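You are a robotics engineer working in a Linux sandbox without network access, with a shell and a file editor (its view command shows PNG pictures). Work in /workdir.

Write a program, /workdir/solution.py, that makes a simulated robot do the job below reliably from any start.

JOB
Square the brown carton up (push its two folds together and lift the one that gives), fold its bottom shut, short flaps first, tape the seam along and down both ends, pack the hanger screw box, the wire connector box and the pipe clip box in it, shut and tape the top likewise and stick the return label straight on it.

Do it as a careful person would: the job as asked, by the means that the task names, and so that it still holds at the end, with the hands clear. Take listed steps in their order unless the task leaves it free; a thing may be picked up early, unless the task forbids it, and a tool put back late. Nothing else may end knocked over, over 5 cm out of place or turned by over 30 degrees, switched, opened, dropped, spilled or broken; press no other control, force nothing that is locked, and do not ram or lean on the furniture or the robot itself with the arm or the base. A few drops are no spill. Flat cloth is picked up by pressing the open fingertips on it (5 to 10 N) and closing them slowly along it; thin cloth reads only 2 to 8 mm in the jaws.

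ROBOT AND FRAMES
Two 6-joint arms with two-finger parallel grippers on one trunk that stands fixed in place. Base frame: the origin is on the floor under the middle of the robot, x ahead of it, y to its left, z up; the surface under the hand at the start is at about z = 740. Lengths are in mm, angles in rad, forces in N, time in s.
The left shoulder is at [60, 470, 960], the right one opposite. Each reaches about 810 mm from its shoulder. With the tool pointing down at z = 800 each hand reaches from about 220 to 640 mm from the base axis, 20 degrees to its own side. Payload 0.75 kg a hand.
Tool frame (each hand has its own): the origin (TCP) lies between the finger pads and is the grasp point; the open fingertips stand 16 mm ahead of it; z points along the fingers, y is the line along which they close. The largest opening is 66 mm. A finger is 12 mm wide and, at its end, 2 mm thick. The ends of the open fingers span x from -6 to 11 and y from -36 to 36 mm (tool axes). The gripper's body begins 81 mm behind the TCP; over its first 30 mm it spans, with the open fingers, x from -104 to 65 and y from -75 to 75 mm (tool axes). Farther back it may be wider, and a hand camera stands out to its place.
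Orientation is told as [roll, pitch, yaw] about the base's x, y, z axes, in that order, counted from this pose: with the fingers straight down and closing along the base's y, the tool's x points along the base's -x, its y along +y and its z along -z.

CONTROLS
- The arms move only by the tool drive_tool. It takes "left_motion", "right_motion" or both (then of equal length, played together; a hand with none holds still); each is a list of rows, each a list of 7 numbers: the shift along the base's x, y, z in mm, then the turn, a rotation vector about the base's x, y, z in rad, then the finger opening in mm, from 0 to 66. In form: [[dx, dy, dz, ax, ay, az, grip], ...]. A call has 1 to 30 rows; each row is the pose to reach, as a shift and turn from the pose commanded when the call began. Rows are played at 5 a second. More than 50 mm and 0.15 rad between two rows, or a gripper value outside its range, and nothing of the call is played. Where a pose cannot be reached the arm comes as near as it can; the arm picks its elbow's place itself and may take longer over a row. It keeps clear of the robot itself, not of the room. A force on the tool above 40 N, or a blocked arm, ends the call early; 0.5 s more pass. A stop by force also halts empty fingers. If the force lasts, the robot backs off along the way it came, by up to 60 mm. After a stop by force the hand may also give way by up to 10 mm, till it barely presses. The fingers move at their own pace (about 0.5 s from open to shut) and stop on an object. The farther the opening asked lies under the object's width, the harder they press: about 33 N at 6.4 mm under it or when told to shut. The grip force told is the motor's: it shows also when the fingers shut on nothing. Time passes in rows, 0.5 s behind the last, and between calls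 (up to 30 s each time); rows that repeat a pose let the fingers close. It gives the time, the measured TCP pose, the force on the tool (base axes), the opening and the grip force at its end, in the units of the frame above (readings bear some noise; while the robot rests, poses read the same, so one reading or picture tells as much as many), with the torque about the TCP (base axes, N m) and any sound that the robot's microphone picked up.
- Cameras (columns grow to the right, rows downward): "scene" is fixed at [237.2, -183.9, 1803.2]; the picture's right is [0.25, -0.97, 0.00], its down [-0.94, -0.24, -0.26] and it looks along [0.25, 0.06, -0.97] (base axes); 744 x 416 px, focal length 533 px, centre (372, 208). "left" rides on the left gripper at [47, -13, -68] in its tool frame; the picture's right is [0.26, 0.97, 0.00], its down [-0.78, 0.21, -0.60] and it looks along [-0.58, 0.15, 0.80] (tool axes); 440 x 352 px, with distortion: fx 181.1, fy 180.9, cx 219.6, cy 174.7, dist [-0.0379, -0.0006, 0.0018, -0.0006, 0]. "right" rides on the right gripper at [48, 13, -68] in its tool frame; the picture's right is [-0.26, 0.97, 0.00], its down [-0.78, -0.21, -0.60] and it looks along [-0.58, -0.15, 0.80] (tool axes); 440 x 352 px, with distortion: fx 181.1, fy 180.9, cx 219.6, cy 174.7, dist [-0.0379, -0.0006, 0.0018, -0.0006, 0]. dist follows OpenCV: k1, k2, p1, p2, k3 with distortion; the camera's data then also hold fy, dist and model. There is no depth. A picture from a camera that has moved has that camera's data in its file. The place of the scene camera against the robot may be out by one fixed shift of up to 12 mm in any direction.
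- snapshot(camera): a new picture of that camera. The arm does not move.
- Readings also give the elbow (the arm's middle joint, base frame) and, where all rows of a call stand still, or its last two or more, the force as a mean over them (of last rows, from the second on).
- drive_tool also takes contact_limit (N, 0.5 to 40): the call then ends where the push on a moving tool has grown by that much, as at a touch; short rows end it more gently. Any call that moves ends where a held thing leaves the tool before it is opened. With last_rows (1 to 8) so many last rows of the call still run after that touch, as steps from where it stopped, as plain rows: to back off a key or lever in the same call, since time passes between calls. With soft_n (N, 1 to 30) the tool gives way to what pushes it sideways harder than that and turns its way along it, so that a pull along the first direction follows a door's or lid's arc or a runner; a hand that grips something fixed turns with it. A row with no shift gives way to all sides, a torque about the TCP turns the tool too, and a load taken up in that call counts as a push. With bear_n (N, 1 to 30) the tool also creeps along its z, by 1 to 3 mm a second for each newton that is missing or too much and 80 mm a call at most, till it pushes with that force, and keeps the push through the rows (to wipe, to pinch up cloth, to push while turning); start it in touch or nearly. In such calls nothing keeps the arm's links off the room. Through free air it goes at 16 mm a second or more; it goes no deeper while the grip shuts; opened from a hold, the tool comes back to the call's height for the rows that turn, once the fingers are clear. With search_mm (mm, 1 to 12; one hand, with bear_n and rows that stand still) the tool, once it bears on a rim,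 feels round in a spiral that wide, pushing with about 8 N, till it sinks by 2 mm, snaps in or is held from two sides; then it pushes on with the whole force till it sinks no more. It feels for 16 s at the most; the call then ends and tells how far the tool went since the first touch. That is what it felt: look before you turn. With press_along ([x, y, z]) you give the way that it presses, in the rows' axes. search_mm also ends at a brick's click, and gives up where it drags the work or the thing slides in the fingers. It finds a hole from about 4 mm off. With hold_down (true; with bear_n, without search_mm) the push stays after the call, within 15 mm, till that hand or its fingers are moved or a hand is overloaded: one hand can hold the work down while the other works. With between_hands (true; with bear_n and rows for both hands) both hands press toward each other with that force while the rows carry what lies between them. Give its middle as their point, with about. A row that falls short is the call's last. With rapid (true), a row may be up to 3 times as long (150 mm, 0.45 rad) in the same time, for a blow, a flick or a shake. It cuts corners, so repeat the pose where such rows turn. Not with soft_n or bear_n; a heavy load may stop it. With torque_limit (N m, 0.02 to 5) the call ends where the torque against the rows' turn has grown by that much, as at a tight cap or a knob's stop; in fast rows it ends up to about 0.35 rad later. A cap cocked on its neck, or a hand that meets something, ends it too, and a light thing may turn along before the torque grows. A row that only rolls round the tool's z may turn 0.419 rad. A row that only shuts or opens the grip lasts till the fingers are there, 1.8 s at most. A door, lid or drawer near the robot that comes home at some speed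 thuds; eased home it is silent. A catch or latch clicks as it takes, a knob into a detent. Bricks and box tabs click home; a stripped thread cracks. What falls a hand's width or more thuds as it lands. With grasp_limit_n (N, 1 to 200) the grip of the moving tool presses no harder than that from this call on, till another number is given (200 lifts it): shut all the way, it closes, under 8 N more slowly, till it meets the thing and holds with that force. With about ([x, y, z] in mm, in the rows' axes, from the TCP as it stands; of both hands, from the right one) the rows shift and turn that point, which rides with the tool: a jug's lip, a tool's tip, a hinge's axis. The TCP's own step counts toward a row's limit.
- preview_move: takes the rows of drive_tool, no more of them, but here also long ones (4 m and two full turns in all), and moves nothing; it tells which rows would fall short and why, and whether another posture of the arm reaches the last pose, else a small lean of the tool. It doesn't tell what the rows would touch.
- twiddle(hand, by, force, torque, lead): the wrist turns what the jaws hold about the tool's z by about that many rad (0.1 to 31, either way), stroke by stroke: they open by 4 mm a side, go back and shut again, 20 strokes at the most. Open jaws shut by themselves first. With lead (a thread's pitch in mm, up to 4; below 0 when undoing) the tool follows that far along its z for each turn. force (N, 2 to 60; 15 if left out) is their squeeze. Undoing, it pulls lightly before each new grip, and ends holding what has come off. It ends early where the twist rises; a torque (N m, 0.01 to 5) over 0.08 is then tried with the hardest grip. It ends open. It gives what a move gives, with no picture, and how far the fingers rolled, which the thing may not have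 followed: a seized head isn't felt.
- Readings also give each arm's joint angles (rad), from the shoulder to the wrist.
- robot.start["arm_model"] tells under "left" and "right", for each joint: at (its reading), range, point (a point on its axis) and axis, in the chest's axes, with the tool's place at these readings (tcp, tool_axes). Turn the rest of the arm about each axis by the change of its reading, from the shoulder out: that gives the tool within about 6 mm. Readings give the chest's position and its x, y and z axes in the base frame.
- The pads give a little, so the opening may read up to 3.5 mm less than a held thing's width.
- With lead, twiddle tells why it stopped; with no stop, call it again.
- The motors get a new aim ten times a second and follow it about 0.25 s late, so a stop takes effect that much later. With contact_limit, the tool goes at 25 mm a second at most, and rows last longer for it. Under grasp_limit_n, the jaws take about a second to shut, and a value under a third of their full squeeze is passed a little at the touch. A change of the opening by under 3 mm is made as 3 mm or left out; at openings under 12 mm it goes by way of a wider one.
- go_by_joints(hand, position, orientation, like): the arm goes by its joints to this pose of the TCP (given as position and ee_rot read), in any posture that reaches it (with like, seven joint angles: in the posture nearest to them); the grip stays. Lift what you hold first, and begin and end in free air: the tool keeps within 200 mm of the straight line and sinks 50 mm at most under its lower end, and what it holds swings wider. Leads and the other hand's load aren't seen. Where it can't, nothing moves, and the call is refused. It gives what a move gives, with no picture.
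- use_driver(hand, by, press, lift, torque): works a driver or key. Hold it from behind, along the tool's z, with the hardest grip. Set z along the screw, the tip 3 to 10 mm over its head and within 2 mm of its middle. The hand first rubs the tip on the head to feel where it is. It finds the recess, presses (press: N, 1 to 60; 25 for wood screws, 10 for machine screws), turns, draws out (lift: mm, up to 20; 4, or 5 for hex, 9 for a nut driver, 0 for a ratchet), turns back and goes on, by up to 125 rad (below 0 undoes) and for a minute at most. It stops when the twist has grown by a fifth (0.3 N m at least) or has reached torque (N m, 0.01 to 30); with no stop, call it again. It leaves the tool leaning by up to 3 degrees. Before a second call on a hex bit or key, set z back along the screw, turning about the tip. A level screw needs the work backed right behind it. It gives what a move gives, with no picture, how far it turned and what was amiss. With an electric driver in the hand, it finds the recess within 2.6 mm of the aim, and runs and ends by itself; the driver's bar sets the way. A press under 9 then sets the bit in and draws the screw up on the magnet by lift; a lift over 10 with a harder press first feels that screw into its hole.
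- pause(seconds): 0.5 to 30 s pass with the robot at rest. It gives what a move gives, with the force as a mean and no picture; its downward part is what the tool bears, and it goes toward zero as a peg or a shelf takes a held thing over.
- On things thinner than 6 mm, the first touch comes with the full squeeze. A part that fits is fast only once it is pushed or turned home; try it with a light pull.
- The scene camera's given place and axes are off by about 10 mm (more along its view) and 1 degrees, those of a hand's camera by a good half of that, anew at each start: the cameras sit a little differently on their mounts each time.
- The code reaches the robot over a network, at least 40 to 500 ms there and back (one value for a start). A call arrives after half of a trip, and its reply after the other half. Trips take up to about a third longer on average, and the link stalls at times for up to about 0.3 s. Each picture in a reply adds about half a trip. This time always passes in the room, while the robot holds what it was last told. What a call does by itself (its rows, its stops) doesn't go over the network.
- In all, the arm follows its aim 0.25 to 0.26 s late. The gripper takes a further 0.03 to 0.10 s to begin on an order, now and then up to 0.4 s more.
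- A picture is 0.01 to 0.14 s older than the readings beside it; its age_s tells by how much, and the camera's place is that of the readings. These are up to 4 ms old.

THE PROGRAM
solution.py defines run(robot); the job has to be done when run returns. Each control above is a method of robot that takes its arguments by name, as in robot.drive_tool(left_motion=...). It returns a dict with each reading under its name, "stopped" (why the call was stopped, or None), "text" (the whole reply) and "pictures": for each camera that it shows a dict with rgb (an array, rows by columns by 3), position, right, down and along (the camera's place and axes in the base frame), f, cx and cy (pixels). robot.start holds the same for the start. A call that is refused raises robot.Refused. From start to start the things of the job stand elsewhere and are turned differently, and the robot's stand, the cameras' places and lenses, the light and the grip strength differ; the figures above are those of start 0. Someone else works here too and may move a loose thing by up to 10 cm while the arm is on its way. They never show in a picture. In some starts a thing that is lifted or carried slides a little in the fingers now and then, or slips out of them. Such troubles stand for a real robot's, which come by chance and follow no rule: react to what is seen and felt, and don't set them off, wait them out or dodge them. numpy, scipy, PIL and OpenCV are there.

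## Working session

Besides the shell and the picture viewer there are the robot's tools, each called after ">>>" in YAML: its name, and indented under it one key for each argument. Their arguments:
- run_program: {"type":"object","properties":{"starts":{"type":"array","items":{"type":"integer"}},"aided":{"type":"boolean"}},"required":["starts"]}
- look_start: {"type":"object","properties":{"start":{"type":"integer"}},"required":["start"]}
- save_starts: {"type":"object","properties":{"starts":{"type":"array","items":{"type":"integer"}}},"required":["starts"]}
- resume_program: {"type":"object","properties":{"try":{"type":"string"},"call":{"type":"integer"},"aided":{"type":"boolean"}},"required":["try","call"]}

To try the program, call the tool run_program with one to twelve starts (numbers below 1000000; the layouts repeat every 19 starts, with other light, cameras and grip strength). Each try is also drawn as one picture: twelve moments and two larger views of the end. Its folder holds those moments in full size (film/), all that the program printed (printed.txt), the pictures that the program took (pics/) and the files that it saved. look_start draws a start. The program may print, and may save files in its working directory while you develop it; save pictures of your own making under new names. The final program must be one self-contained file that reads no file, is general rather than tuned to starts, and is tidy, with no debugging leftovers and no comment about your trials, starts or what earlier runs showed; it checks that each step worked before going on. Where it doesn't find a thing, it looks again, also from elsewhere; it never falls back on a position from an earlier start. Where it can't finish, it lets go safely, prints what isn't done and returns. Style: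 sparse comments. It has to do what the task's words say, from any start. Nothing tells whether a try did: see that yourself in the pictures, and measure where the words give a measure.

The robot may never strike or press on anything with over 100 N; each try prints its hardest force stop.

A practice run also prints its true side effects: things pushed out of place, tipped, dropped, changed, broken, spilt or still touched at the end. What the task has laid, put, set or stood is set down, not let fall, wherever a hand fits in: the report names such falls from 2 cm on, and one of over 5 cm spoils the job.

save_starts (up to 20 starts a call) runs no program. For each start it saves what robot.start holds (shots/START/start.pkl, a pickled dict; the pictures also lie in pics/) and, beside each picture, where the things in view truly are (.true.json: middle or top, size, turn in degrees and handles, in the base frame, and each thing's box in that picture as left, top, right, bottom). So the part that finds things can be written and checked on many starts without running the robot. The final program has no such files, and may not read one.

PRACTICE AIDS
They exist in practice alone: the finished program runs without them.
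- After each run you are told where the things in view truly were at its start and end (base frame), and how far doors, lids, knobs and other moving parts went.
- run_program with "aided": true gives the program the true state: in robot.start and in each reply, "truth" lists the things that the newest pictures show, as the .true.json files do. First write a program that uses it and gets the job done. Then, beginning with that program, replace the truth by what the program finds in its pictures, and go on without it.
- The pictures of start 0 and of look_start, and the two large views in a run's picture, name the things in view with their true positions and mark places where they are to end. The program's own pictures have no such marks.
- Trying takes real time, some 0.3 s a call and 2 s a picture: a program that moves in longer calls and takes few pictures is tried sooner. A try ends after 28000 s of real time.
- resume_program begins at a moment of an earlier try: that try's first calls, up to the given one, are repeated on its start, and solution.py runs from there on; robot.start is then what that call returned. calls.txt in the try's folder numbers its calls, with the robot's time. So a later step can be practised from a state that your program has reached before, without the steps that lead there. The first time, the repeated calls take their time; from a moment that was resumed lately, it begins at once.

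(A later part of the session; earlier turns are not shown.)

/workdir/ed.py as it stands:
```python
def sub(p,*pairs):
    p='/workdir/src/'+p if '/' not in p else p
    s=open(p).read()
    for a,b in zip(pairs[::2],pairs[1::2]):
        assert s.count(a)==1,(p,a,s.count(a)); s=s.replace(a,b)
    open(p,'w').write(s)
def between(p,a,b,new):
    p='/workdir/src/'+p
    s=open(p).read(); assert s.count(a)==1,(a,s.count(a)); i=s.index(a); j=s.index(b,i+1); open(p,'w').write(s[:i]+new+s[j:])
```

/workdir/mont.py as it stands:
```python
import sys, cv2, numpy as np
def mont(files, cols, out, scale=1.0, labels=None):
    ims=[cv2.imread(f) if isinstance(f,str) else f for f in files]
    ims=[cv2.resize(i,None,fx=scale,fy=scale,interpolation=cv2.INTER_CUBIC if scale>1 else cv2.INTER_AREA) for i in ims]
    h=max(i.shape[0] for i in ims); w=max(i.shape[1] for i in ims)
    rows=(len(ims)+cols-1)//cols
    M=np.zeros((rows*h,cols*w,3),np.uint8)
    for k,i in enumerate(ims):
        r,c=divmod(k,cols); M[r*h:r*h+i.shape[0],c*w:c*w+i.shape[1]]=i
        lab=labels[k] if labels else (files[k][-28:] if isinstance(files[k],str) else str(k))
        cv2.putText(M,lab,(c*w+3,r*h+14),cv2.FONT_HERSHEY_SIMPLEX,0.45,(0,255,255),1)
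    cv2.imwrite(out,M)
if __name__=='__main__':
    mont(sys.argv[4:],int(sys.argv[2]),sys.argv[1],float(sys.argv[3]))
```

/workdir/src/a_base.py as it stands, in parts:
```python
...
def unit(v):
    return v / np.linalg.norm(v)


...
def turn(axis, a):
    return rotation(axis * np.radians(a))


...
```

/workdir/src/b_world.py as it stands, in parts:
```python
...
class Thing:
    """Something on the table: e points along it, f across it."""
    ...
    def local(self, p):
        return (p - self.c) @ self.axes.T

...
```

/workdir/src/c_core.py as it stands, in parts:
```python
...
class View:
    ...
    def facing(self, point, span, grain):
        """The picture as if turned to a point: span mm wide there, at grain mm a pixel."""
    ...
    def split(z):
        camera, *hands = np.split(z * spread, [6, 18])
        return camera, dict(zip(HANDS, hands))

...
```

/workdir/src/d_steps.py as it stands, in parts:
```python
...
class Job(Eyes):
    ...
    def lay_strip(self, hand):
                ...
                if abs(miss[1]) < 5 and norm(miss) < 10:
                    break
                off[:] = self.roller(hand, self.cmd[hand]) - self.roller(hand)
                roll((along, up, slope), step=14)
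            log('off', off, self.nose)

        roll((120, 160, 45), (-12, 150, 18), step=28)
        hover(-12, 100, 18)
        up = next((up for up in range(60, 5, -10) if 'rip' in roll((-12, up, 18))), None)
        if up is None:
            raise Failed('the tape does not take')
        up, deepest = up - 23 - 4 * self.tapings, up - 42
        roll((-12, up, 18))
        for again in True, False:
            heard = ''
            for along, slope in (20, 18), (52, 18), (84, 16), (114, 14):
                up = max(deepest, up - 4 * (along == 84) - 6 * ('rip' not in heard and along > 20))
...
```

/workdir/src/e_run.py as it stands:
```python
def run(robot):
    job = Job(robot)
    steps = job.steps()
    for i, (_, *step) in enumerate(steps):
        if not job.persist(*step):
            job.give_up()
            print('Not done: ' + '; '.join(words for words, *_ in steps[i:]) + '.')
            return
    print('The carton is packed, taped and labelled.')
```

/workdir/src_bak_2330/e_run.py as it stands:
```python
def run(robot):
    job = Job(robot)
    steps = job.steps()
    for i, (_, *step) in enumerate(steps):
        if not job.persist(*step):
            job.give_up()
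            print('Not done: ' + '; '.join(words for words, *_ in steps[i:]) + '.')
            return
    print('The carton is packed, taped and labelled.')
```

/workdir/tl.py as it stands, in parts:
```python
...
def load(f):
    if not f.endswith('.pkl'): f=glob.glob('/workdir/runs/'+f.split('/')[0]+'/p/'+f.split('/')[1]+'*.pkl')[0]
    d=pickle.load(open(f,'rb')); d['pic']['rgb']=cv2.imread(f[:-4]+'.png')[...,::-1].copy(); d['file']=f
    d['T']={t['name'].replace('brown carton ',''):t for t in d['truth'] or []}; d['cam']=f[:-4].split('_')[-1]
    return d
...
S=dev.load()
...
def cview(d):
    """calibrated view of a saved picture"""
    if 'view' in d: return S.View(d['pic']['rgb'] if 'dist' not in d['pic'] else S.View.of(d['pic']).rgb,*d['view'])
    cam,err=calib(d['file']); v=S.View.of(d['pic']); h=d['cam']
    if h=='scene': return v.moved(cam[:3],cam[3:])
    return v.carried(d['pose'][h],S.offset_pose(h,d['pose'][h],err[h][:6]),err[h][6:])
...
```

```bash
cd /workdir; grep -A14 -m1 "not to be seen" runs/134_start77/log.txt | grep "tape\|stand" | cut -c1-150; echo; awk '/^== strip1/{f=1} /^== back/{exit} f' runs/134_start77/log.txt | grep "^   ((\|^==\|^off" | sed -E 's/^   //; s/ +g2[0-9]//' | tr '\n' ';' | cut -c1-2500; echo; echo; n=$(grep -n "does not take" runs/134_start83/log.txt | head -1 | cut -d: -f1); sed -n "$((n-32)),$((n))p" runs/134_start83/log.txt | cut -c1-150
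```

```text
Trouble: the tape gun is not to be seen.
  standing (397,-31,875) 86 moved (1,-2) err ? l90 r96 f*88 b*46 []

== strip1 @call 264 pics 51 clock 522 real 715 cpu 56;((-12, 150, 18), []) est (-6,-6,132);((-12, 100, 18), []) est (-13,2,102);off [-6.6  5.7 18.3] [110.6 -42.  226.7];((-12, 60, 18), []) est (-13,5,63);((-12, 50, 18), []) est (-15,6,59);((-12, 40, 18), []) est (-17,5,55);((-12, 30, 18), ['rip']) est (-19,7,49);((-12, 7, 18), []) est (-20,6,30);((20, 7, 18), []) est (9,5,27);((52, 1, 18), []) est (40,4,27);((84, -9, 16), ['snap, rip']) est (70,2,25);((0, -12, 18), ['snap, rip']) est (-12,3,24);((20, -12, 18), []) est (5,2,22);((52, -12, 18), []) est (37,2,21);((84, -12, 16), []) est (70,1,21);((114, -12, 14), ['snap, rip']) est (99,-5,19);((152, -12, 9), ['rip']) est (145,-6,-4);((141, 22, 4), []) est (137,-2,26);((0,), []) est (130,5,26);((46,), []) est (130,5,42);((28,), []) est (129,3,34);((10,), []) est (130,3,11);((0,), []) est (129,4,10);((46,), []) est (129,5,38);((28,), []) est (129,4,36);((10,), []) est (129,2,11);((120, 29, 60), ['snap']) est (124,-17,22);((245, 140, 70), []) est (225,-20,146);== pass1 @call 294 pics 53 clock 579 real 810 cpu 57;== strip2 @call 315 pics 57 clock 615 real 861 cpu 58;((-12, 150, 18), []) est (-1,-24,89);((-12, 100, 18), []) est (-10,-2,103);off [-11.9  23.2  60.9] [128.8  30.5 163.8];((-12, 60, 18), []) est (-14,-0,71);((-12, 50, 18), []) est (-16,1,66);((-12, 40, 18), []) est (-18,2,65);((-12, 30, 18), ['rip']) est (-20,2,61);((-12, 7, 18), ['rip']) est (-21,2,45);((20, 7, 18), ['rip']) est (6,-0,45);((52, 7, 18), ['rip']) est (39,-0,45);((84, 3, 16), ['rip']) est (71,0,45);((114, 3, 14), ['rip']) est (104,2,44);((152, 3, 9), ['rip']) est (148,-3,19);((141, 14, 4), []) est (139,-1,29);((0,), []) est (129,5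,29);((46,), []) est (129,4,37);((28,), ['rip']) est (129,3,37);((10,), ['rip', 'rip']) est (129,2,9);((129, 19, 60), ['snap']) est (126,-6,28);((245, 140, 70), []) est (247,-77,151);== pass2 @call 344 pics 60 clock 671 real 956 cpu 60;


#286 R(429,-813,780) lag(2,-4,4) F(-1,1,3) g56
#287 R(430,-813,779) lag(2,-2,5) F(-6,6,3) g22
#288 R(407,-742,1080) lag(-3,6,22) F(3,-3,-9) g22
#289 R(445,-791,1093) lag(-0,-1,14) F(1,0,-1) g22
#290 R(447,-791,1092) lag(-0,2,8) F(-2,3,-3) g22
#291 R(446,-791,1091) lag(-0,2,9) F(1,-2,0) g22
   held share 0.62 [22.9 16.3 -0.3 -6. ]
  standing (346,-59,875) 91 moved (-0,-0) err (-7,-1,0) l91/92 r89/94 f87/90 b86/90 [88.5]
#295 R(346,-426,1182) lag(-2,7,10) F(4,-0,-4) g22
== strip1 @call 295 pics 55 clock 502 real 717 cpu 48
#296 R(342,-288,1127) lag(8,-9,16) F(1,-1,-1) g23
   ((-12, 150, 18), []) est (-6,-4,133)  g23
   held share 0.39 [19.9 19.8 -9.3 -9.3]
#298 R(347,-283,1104) lag(2,2,8) F(-1,0,-1) g23
   ((-12, 100, 18), []) est (-12,3,102)  g23
   held share 0.39 [ 17.7  21.8 -11.6 -11.4]
#300 R(343,-282,1103) lag(3,0,10) F(-4,2,-4) g23
   ((-12, 100, 18), []) est (-15,-3,99)  g23
   held share 0.40 [ 17.3  23.6 -13.5 -10.9]
off [-6.4  1.1 14.8] [ 86.  -44.5 254.8]
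#302 R(344,-284,1072) lag(3,1,2) F(-0,2,2) g23
   ((-12, 60, 18), []) est (-15,-1,69)  g23
#303 R(343,-284,1062) lag(3,1,3) F(-1,-1,2) g22
   ((-12, 50, 18), []) est (-16,-2,60)  g22
#304 R(344,-284,1052) lag(2,1,2) F(-0,-2,2) g22
   ((-12, 40, 18), []) est (-17,-2,51)  g22
#305 R(345,-284,1045) lag(1,0,-0) F(0,-2,3) g22
   ((-12, 30, 18), []) est (-18,-1,45)  g22
#306 R(344,-283,1036) lag(1,0,-1) F(0,-1,4) g22
   ((-12, 20, 18), []) est (-19,-1,38)  g22
#307 R(344,-283,1027) lag(2,-0,-2) F(1,-2,4) g22
   ((-12, 10, 18), []) est (-20,-1,30)  g22
Trouble: the tape does not take.
```

```bash
cd /workdir; awk '/^== tape/{f=1} /^== pass1/{exit} f' runs/134_start77/log.txt | grep -v "^   ((" | cut -c1-130 | head -42; ls runs/134_start77/p/0{2[6-9],3[0-2]}*png | tr '\n' ' '
```

```text
== tape @call 251 pics 47 clock 497 real 674 cpu 54
#252 R(447,-578,894) lag(6,-1,6) F(-10,2,-0) g56
   share 0.74 [ 459.1 -578.3    1.3]
#254 R(453,-579,817) lag(0,1,0) F(2,-1,4) g56
#255 R(451,-579,782) lag(1,1,0) F(3,-1,4) g56
#256 R(451,-579,782) lag(1,2,1) F(4,-2,5) g22
#257 R(489,-573,1078) lag(-6,-0,25) F(2,-0,-10) g22
#258 R(484,-579,1081) lag(-1,1,19) F(13,-4,1) g22
#259 R(484,-579,1081) lag(-2,1,19) F(13,-4,0) g22
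#260 R(484,-579,1081) lag(-2,1,19) F(11,-4,-1) g22
   held share 0.72 [24.8 13.6 -1.6 -2.8]
  standing (407,-61,875) 88 moved (1,0) err (-1,-1,-0) l90/94 r96/94 f92/90 b89/90 [88.1]
#264 R(388,-426,1175) lag(-4,1,17) F(2,1,-11) g22
== strip1 @call 264 pics 51 clock 522 real 715 cpu 56
#265 R(389,-285,1127) lag(3,3,10) F(0,-1,-0) g22
   held share 0.30 [26.6  8.2 -6.4 -5.9]
#267 R(395,-271,1099) lag(2,1,8) F(2,-2,1) g22
   held share 0.36 [ 26.    7.9 -11.   -6.9]
off [-6.6  5.7 18.3] [110.6 -42.  226.7]
#269 R(396,-270,1063) lag(1,2,8) F(1,0,1) g22
#270 R(396,-270,1056) lag(1,1,5) F(1,0,2) g22
#271 R(396,-269,1049) lag(1,1,2) F(1,1,4) g22
#272 R(397,-269,1040) lag(-1,1,1) F(1,0,5) g22 {'heard': 'rip'}
#273 R(397,-269,1019) lag(-0,0,-1) F(1,1,6) g23
#274 R(397,-299,1015) lag(-1,-2,3) F(8,3,1) g23
#275 R(393,-331,1013) lag(-1,-2,-1) F(3,2,4) g23
#276 R(390,-366,999) lag(-2,-3,-5) F(2,2,7) g23 {'heard': 'snap, rip'}
#277 R(393,-281,1006) lag(-2,2,-6) F(2,-1,9) g23 {'heard': 'snap, rip'}
#278 R(392,-298,1004) lag(-2,-3,-5) F(7,3,4) g24
#279 R(390,-330,1003) lag(-2,-3,-4) F(-0,2,6) g24
#280 R(387,-366,995) lag(-2,-3,-4) F(2,2,7) g24
#281 R(382,-398,984) lag(2,-4,-1) F(-5,5,6) g24 {'heard': 'snap, rip'}
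#282 R(380,-446,956) lag(4,-3,6) F(-5,5,-1) g23 {'heard': 'rip'}
#283 L(420,10,944) lag(-5,8,1) F(4,-3,26) g66 bear24
#284 R(382,-444,968) lag(3,1,7) F(-0,-0,-1) g23
#285 R(385,-437,966) lag(0,-6,9) F(5,-8,-8) g23 bear4.0
#286 R(384,-436,984) lag(-2,-1,10) F(6,-7,-11) g23 bear4.0
#287 R(381,-435,977) lag(-1,-0,3) F(2,-6,2) g23 bear4.0
#288 R(380,-436,953) lag(-2,0,3) F(2,-8,0) g23 bear4.0
#289 R(380,-435,952) lag(-2,-0,4) F(0,-11,-0) g23 bear7.0
#290 R(378,-434,982) lag(-3,-1,10) F(5,-11,-11) g23 bear7.0
#291 R(377,-434,980) lag(-4,0,3) F(2,-10,1) g23 bear7.0
runs/134_start77/p/0261_right.png runs/134_start77/p/0262_scene.png runs/134_start77/p/0263_scene.png runs/134_start77/p/0266_scene.png runs/134_start77/p/0268_scene.png runs/134_start77/p/0301_right.png runs/134_start77/p/0302_scene.png runs/134_start77/p/0314_left.png runs/134_start77/p/0315_scene.png runs/134_start77/p/0316_scene.png runs/134_start77/p/0324_scene.png runs/134_start77/p/0326_scene.png 
```

```bash
cd /workdir; cat > /tmp/t1.py <<'EOF'
from tl import *
out=[]
for f in ('134_start77/0266','134_start77/0268','134_start77/0302','134_start77/0316'):
    d=load(f); v=cview(d); k=S.Thing(*d['carton'])
    w=v.facing(k.at(0,0,70),520,1.1); out.append(w.rgb[...,::-1].copy())
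    T=d['T']
    if 'red tape gun' in T and d['jaws']['right']==0:
        t=T['red tape gun']; c=np.array(t['centre']); h=np.array(t['handles'][0]); a=S.unit(c-h); p,R=d['pose']['right']
        w_=S.unit(np.cross(a,R[:,1])); u=S.turn(w_,-10.3)@a; A=np.stack([u,np.cross(w_,u),w_],1); print(f,'true roller',k.local(h+A@S.ROLLER_AT),'off',(h-p-16*R[:,2])@A, {n:k.local(np.array(T[n]['pivot'])) for n in T if 'pivot' in T[n] and n.split()[0] in ('front','back')})
mont(out,2,'v/a.png',1)
EOF
PYTHONPATH=.:$PYTHONPATH python3 /tmp/t1.py
```

```text
134_start77/0266 true roller [ -3.9 -12.8 136.7] off [ 3.2  3.2 -6.9] {'front bottom flap': array([  4., -86.,  52.]), 'back bottom flap': array([-2. , 87.3, 52. ]), 'back wall': array([-121.1,   85.2,    1. ]), 'back top flap': array([ -2. ,  87.3, -50. ]), 'front top flap': array([  4., -86., -49.])}
134_start77/0268 true roller [ 10.2   5.8 108.9] off [ 3.6  3.5 -7.2] {'front bottom flap': array([  4., -86.,  52.]), 'back bottom flap': array([-2. , 87.3, 52. ]), 'back wall': array([-121.1,   85.2,    1. ]), 'back top flap': array([ -2. ,  87.3, -50. ]), 'front top flap': array([  4., -86., -49.])}
134_start77/0302 true roller [-44.3 -96.7 109.8] off [ 5.5 -0.5 -7.9] {'front bottom flap': array([ 38.6, -98.4,  52. ]), 'back bottom flap': array([25.5, 74.2, 52. ]), 'back wall': array([-94.9,  67.1,   1. ]), 'front top flap': array([ 38.6, -98.4, -49. ]), 'back top flap': array([ 25.5,  74.2, -49. ])}
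```

View /workdir/v/a.png

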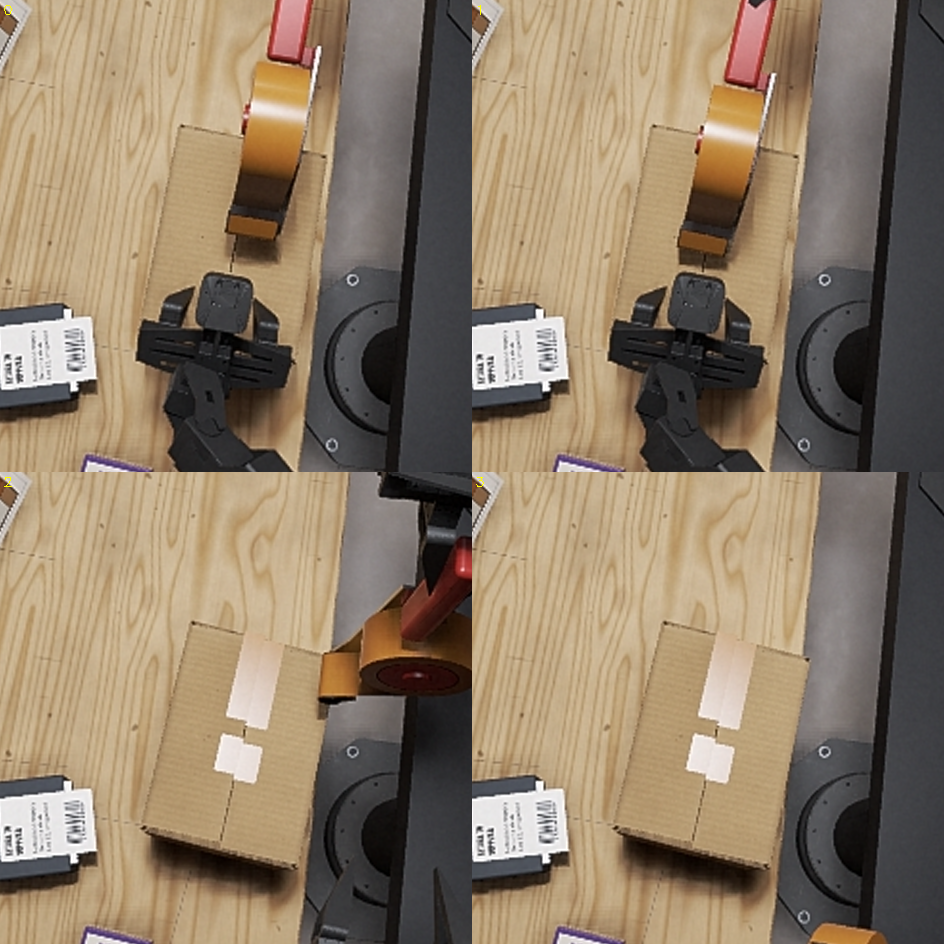

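```bash
cd /workdir; cat > /tmp/e1.py <<'EOF'
from ed import *
sub('d_steps.py',"range(60, 5, -10) if 'rip'","range(60, -25, -10) if 'rip'")
sub('e_run.py',"""    print('The carton is packed, taped and labelled.')""","""    print('The carton is packed, taped and labelled.' + ' The tape gun is not back in its place.' * job.gun_lost)""")
EOF
PYTHONPATH=.:$PYTHONPATH python3 /tmp/e1.py; n=$(grep -n "not where it stood" runs/134_start81/log.txt | head -1 | cut -d: -f1); sed -n "$((n-8)),$((n+8))p" runs/134_start81/log.txt | cut -c1-150; echo; n=$(grep -n "did not give" runs/134_start78/log.txt | head -1 | cut -d: -f1); sed -n "$((n-22)),$((n+5))p" runs/134_start78/log.txt | cut -c1-150; sed -n '/    def lift_fold/,/    def on_wall/p' src/d_steps.py
```

```text
     70 [49.  33.5] 23.0
#173 L(431,23,943) lag(-4,-1,-6) F(3,-2,11) g0
#174 L(431,20,942) lag(-5,3,-6) F(5,-4,15) g0 bear13
    flap down 4.9
#175 R(328,-48,990) lag(-0,2,10) F(2,2,5) g66
#176 R(329,-48,1041) lag(-2,1,24) F(-2,-0,-6) g66
fit -133
  standing (414,-47,875) 92 moved (0,0) err (-4,-7,-2) l96/93 r96/92 f0/1 b90/90 [87.9]
Trouble: the carton is not where it stood.

#178 L(419,42,982) lag(5,-5,39) F(1,-2,-6) g0 R(330,-56,1044) lag(0,-2,-3) F(10,12,3) g66
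#179 L(288,474,1072) lag(-6,-11,13) F(5,0,3) g0 R(262,-570,1106) lag(1,-7,-18) F(7,-3,5) g66
  standing (417,-32,875) 95 moved (3,14) err ? l96 r96 f*0 b*53 []
excess 502.1 (425,-40,875) 90
base {'left': (0, False), 'right': (0, False)}
#183 L(399,145,914) lag(17,6,15) F(-6,2,5) g60 R(433,-208,922) lag(-3,8,-5) F(1,-1,2) g60
#184 L(398,139,886) lag(4,-2,5) F(-6,2,5) g60 R(429,-204,888) lag(4,2,4) F(-8,-2,4) g60

#157 R(341,-241,869) lag(4,21,20) F(-0,-0,-7) g66
#158 R(257,-582,1079) lag(10,10,10) F(1,1,-6) g66
  lying (351,-211,744) 87 ang 0 [2.0] err (-2,-10,-0)
flat [339, 363, 698, 698]
#161 L(358,-60,778) lag(1,-8,1) F(1,-2,3) g0 R(328,-533,782) lag(7,-11,-0) F(2,-1,3) g66
#162 L(358,-59,764) lag(3,-3,6) F(-2,2,4) g0 R(327,-531,765) lag(7,-3,2) F(-5,4,5) g66
#163 L(358,-61,764) lag(4,-3,8) F(-7,7,4) g0 R(331,-533,765) lag(7,-3,5) F(-4,2,-1) g66
  lying (350,-212,744) 86 ang 0 [2.0] err (-3,-11,-1)
#165 L(359,-61,749) lag(3,-3,23) F(-6,9,9) g0 bear6
#166 L(360,-61,749) lag(4,-2,-0) F(-8,10,10) g0 bear6
#167 R(332,-533,757) lag(6,-3,12) F(-6,3,6) g66 bear3
#168 R(332,-533,755) lag(7,-3,2) F(-8,3,12) g66 bear3
#169 R(332,-533,755) lag(7,-3,-0) F(-5,2,5) g66 bear3
#170 R(339,-485,756) lag(3,10,4) F(4,-11,-2) g66 bear1
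#171 R(341,-480,756) lag(1,4,-1) F(3,-18,0) g66 bear15
#172 R(342,-479,756) lag(0,-2,-1) F(3,-18,0) g66 bear15
#173 R(343,-478,773) lag(-1,-1,4) F(3,-17,-6) g66 bear15
#174 R(342,-476,794) lag(-0,-2,3) F(4,-18,-5) g66 bear15
#175 R(342,-473,814) lag(-0,-3,3) F(4,-16,-4) g66 bear15
#176 R(344,-459,855) lag(-1,9,1) F(1,-18,-1) g66 bear7
#177 R(346,-445,891) lag(-1,22,2) F(-7,-27,5) g66 bear7
#178 R(327,-501,755) lag(6,-38,-5) F(-7,5,12) g66
Trouble: the fold did not give.

#179 L(362,-44,997) lag(14,9,18) F(1,-1,-5) g0 R(329,-522,1012) lag(-4,10,16) F(1,0,-6) g66
#180 L(287,465,1091) lag(-3,8,8) F(7,-0,5) g0 R(264,-574,1082) lag(-6,9,4) F(3,-2,0) g66
  lying (348,-197,744) 85 ang 1 [9.3] err (-1,-14,-0)
flat [969, 161, 217]
    def lift_fold(self, k, angle, stop, force):
        """Push the folds together and lift the right one until the walls stand upright."""
        flat = angle < 20
        self.jaws.update(left=0, right=66)
        hinge = level(k.at(-LENGTH / 2 + 15 * (not flat)), TABLE + 4)
        goals = {'left': stop,
                 'right': tip_at(level(k.at(-LENGTH / 2 - WIDTH - 22), TABLE), aim(k.az, 42)) if flat
                 else self.on_wall(hinge - 15 * k.e, angle, WIDTH + 15)}
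        self.travel({h: [(p + 150 * Z, R), (p + 30 * Z, R)] for h, (p, R) in goals.items()})
        self.settle({h: (p + 15 * Z, R) for h, (p, R) in goals.items()}, 4)
        self.expect_lying(k, 12)
        self.press('left', 6)
        if flat:
            self.press('right', 3)
            start = self.pose('right')
            self.shift('right', 60 * k.e + 5 * Z, step=6, bear_n=1, press_along=[0, 0, -1])
            self.press('right', force, k.e, tries=7)
            for _ in range(3):
                self.shift('right', 20 * Z, step=10, bear_n=force, press_along=list(k.e))
            tip = self.tip('right')
            angle = np.degrees(np.arcsin(np.clip((tip[2] - TABLE - 4) / (WIDTH + 6), 0, 1)))
            hinge = level(tip + (WIDTH + 6) * cos(angle) * k.e, TABLE + 4)
        else:
            start = self.pose('right')
            self.press('right', 5, cos(angle) * k.e - sin(angle) * Z)
        for a in np.linspace(angle, 92, 6)[1:]:
            radius = norm(k.local(self.tip('right'))[::2] - k.local(hinge)[::2])
            if not 135 < radius < 192:
                self.go({'right': start}, step=12)
                raise Failed('the fold did not give')
            self.go({'right': self.on_wall(hinge, a, np.clip(radius, 155, 180))}, step=12, bear_n=7,
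                    press_along=list(cos(a) * k.e - sin(a) * Z))

    def on_wall(self, hinge, angle, radius):
```

```bash
cd /workdir && cat cfg.py && cat solution.py && wc -l src/*.py && cat sm.sh && cat build.py
```

```text
exec(open('/workdir/aided.py').read())
def main(s):
    whole(s,int(s.stepname[0]) if s.stepname[:1].isdigit() else 0)
import sys
sys.path.insert(0, '/workdir')
from dev import run
   301 src/a_base.py
   152 src/b_world.py
   544 src/c_core.py
   165 src/c_eyes.py
  1096 src/d_steps.py
     9 src/e_run.py
  2267 total
#!/bin/bash
# sm.sh N: step summary of all starts of a run
for r in $(ls -d /workdir/runs/$1_start* | sort -V); do echo -n "${r##*/}: "; grep '^== [0-9e]\|Trouble\|GAVE\|ALL DONE\|^Some\|^The ' $r/log.txt | sed -E 's/^== ([0-9]|end) .*@call ([0-9]+).*/[\1@\2]/; s/Trouble: //' | tr '\n' ' ' | cut -c1-${2:-600}; echo; done
"""Concatenate src into one file, without the debugging lines."""
import re,glob,sys,ast
text='\n\n'.join(open(f).read() for f in sorted(glob.glob('/workdir/src/[a-z]_*.py')))
out=[l for l in text.split('\n') if not re.match(r'\s*(log|self\.(mark|gst|gpose|lab))\(',l)]
text='\n'.join(out); ast.parse(text)
assert not re.search(r'\b(log|mark|gst|gpose|lab|I)\(',text.replace('np.log(','')), re.findall(r'.*\b(?:log|mark|gst|gpose|lab|I)\(.*',text.replace('np.log(',''))
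open(sys.argv[1],'w').write(text); print(len(out),'lines')
```

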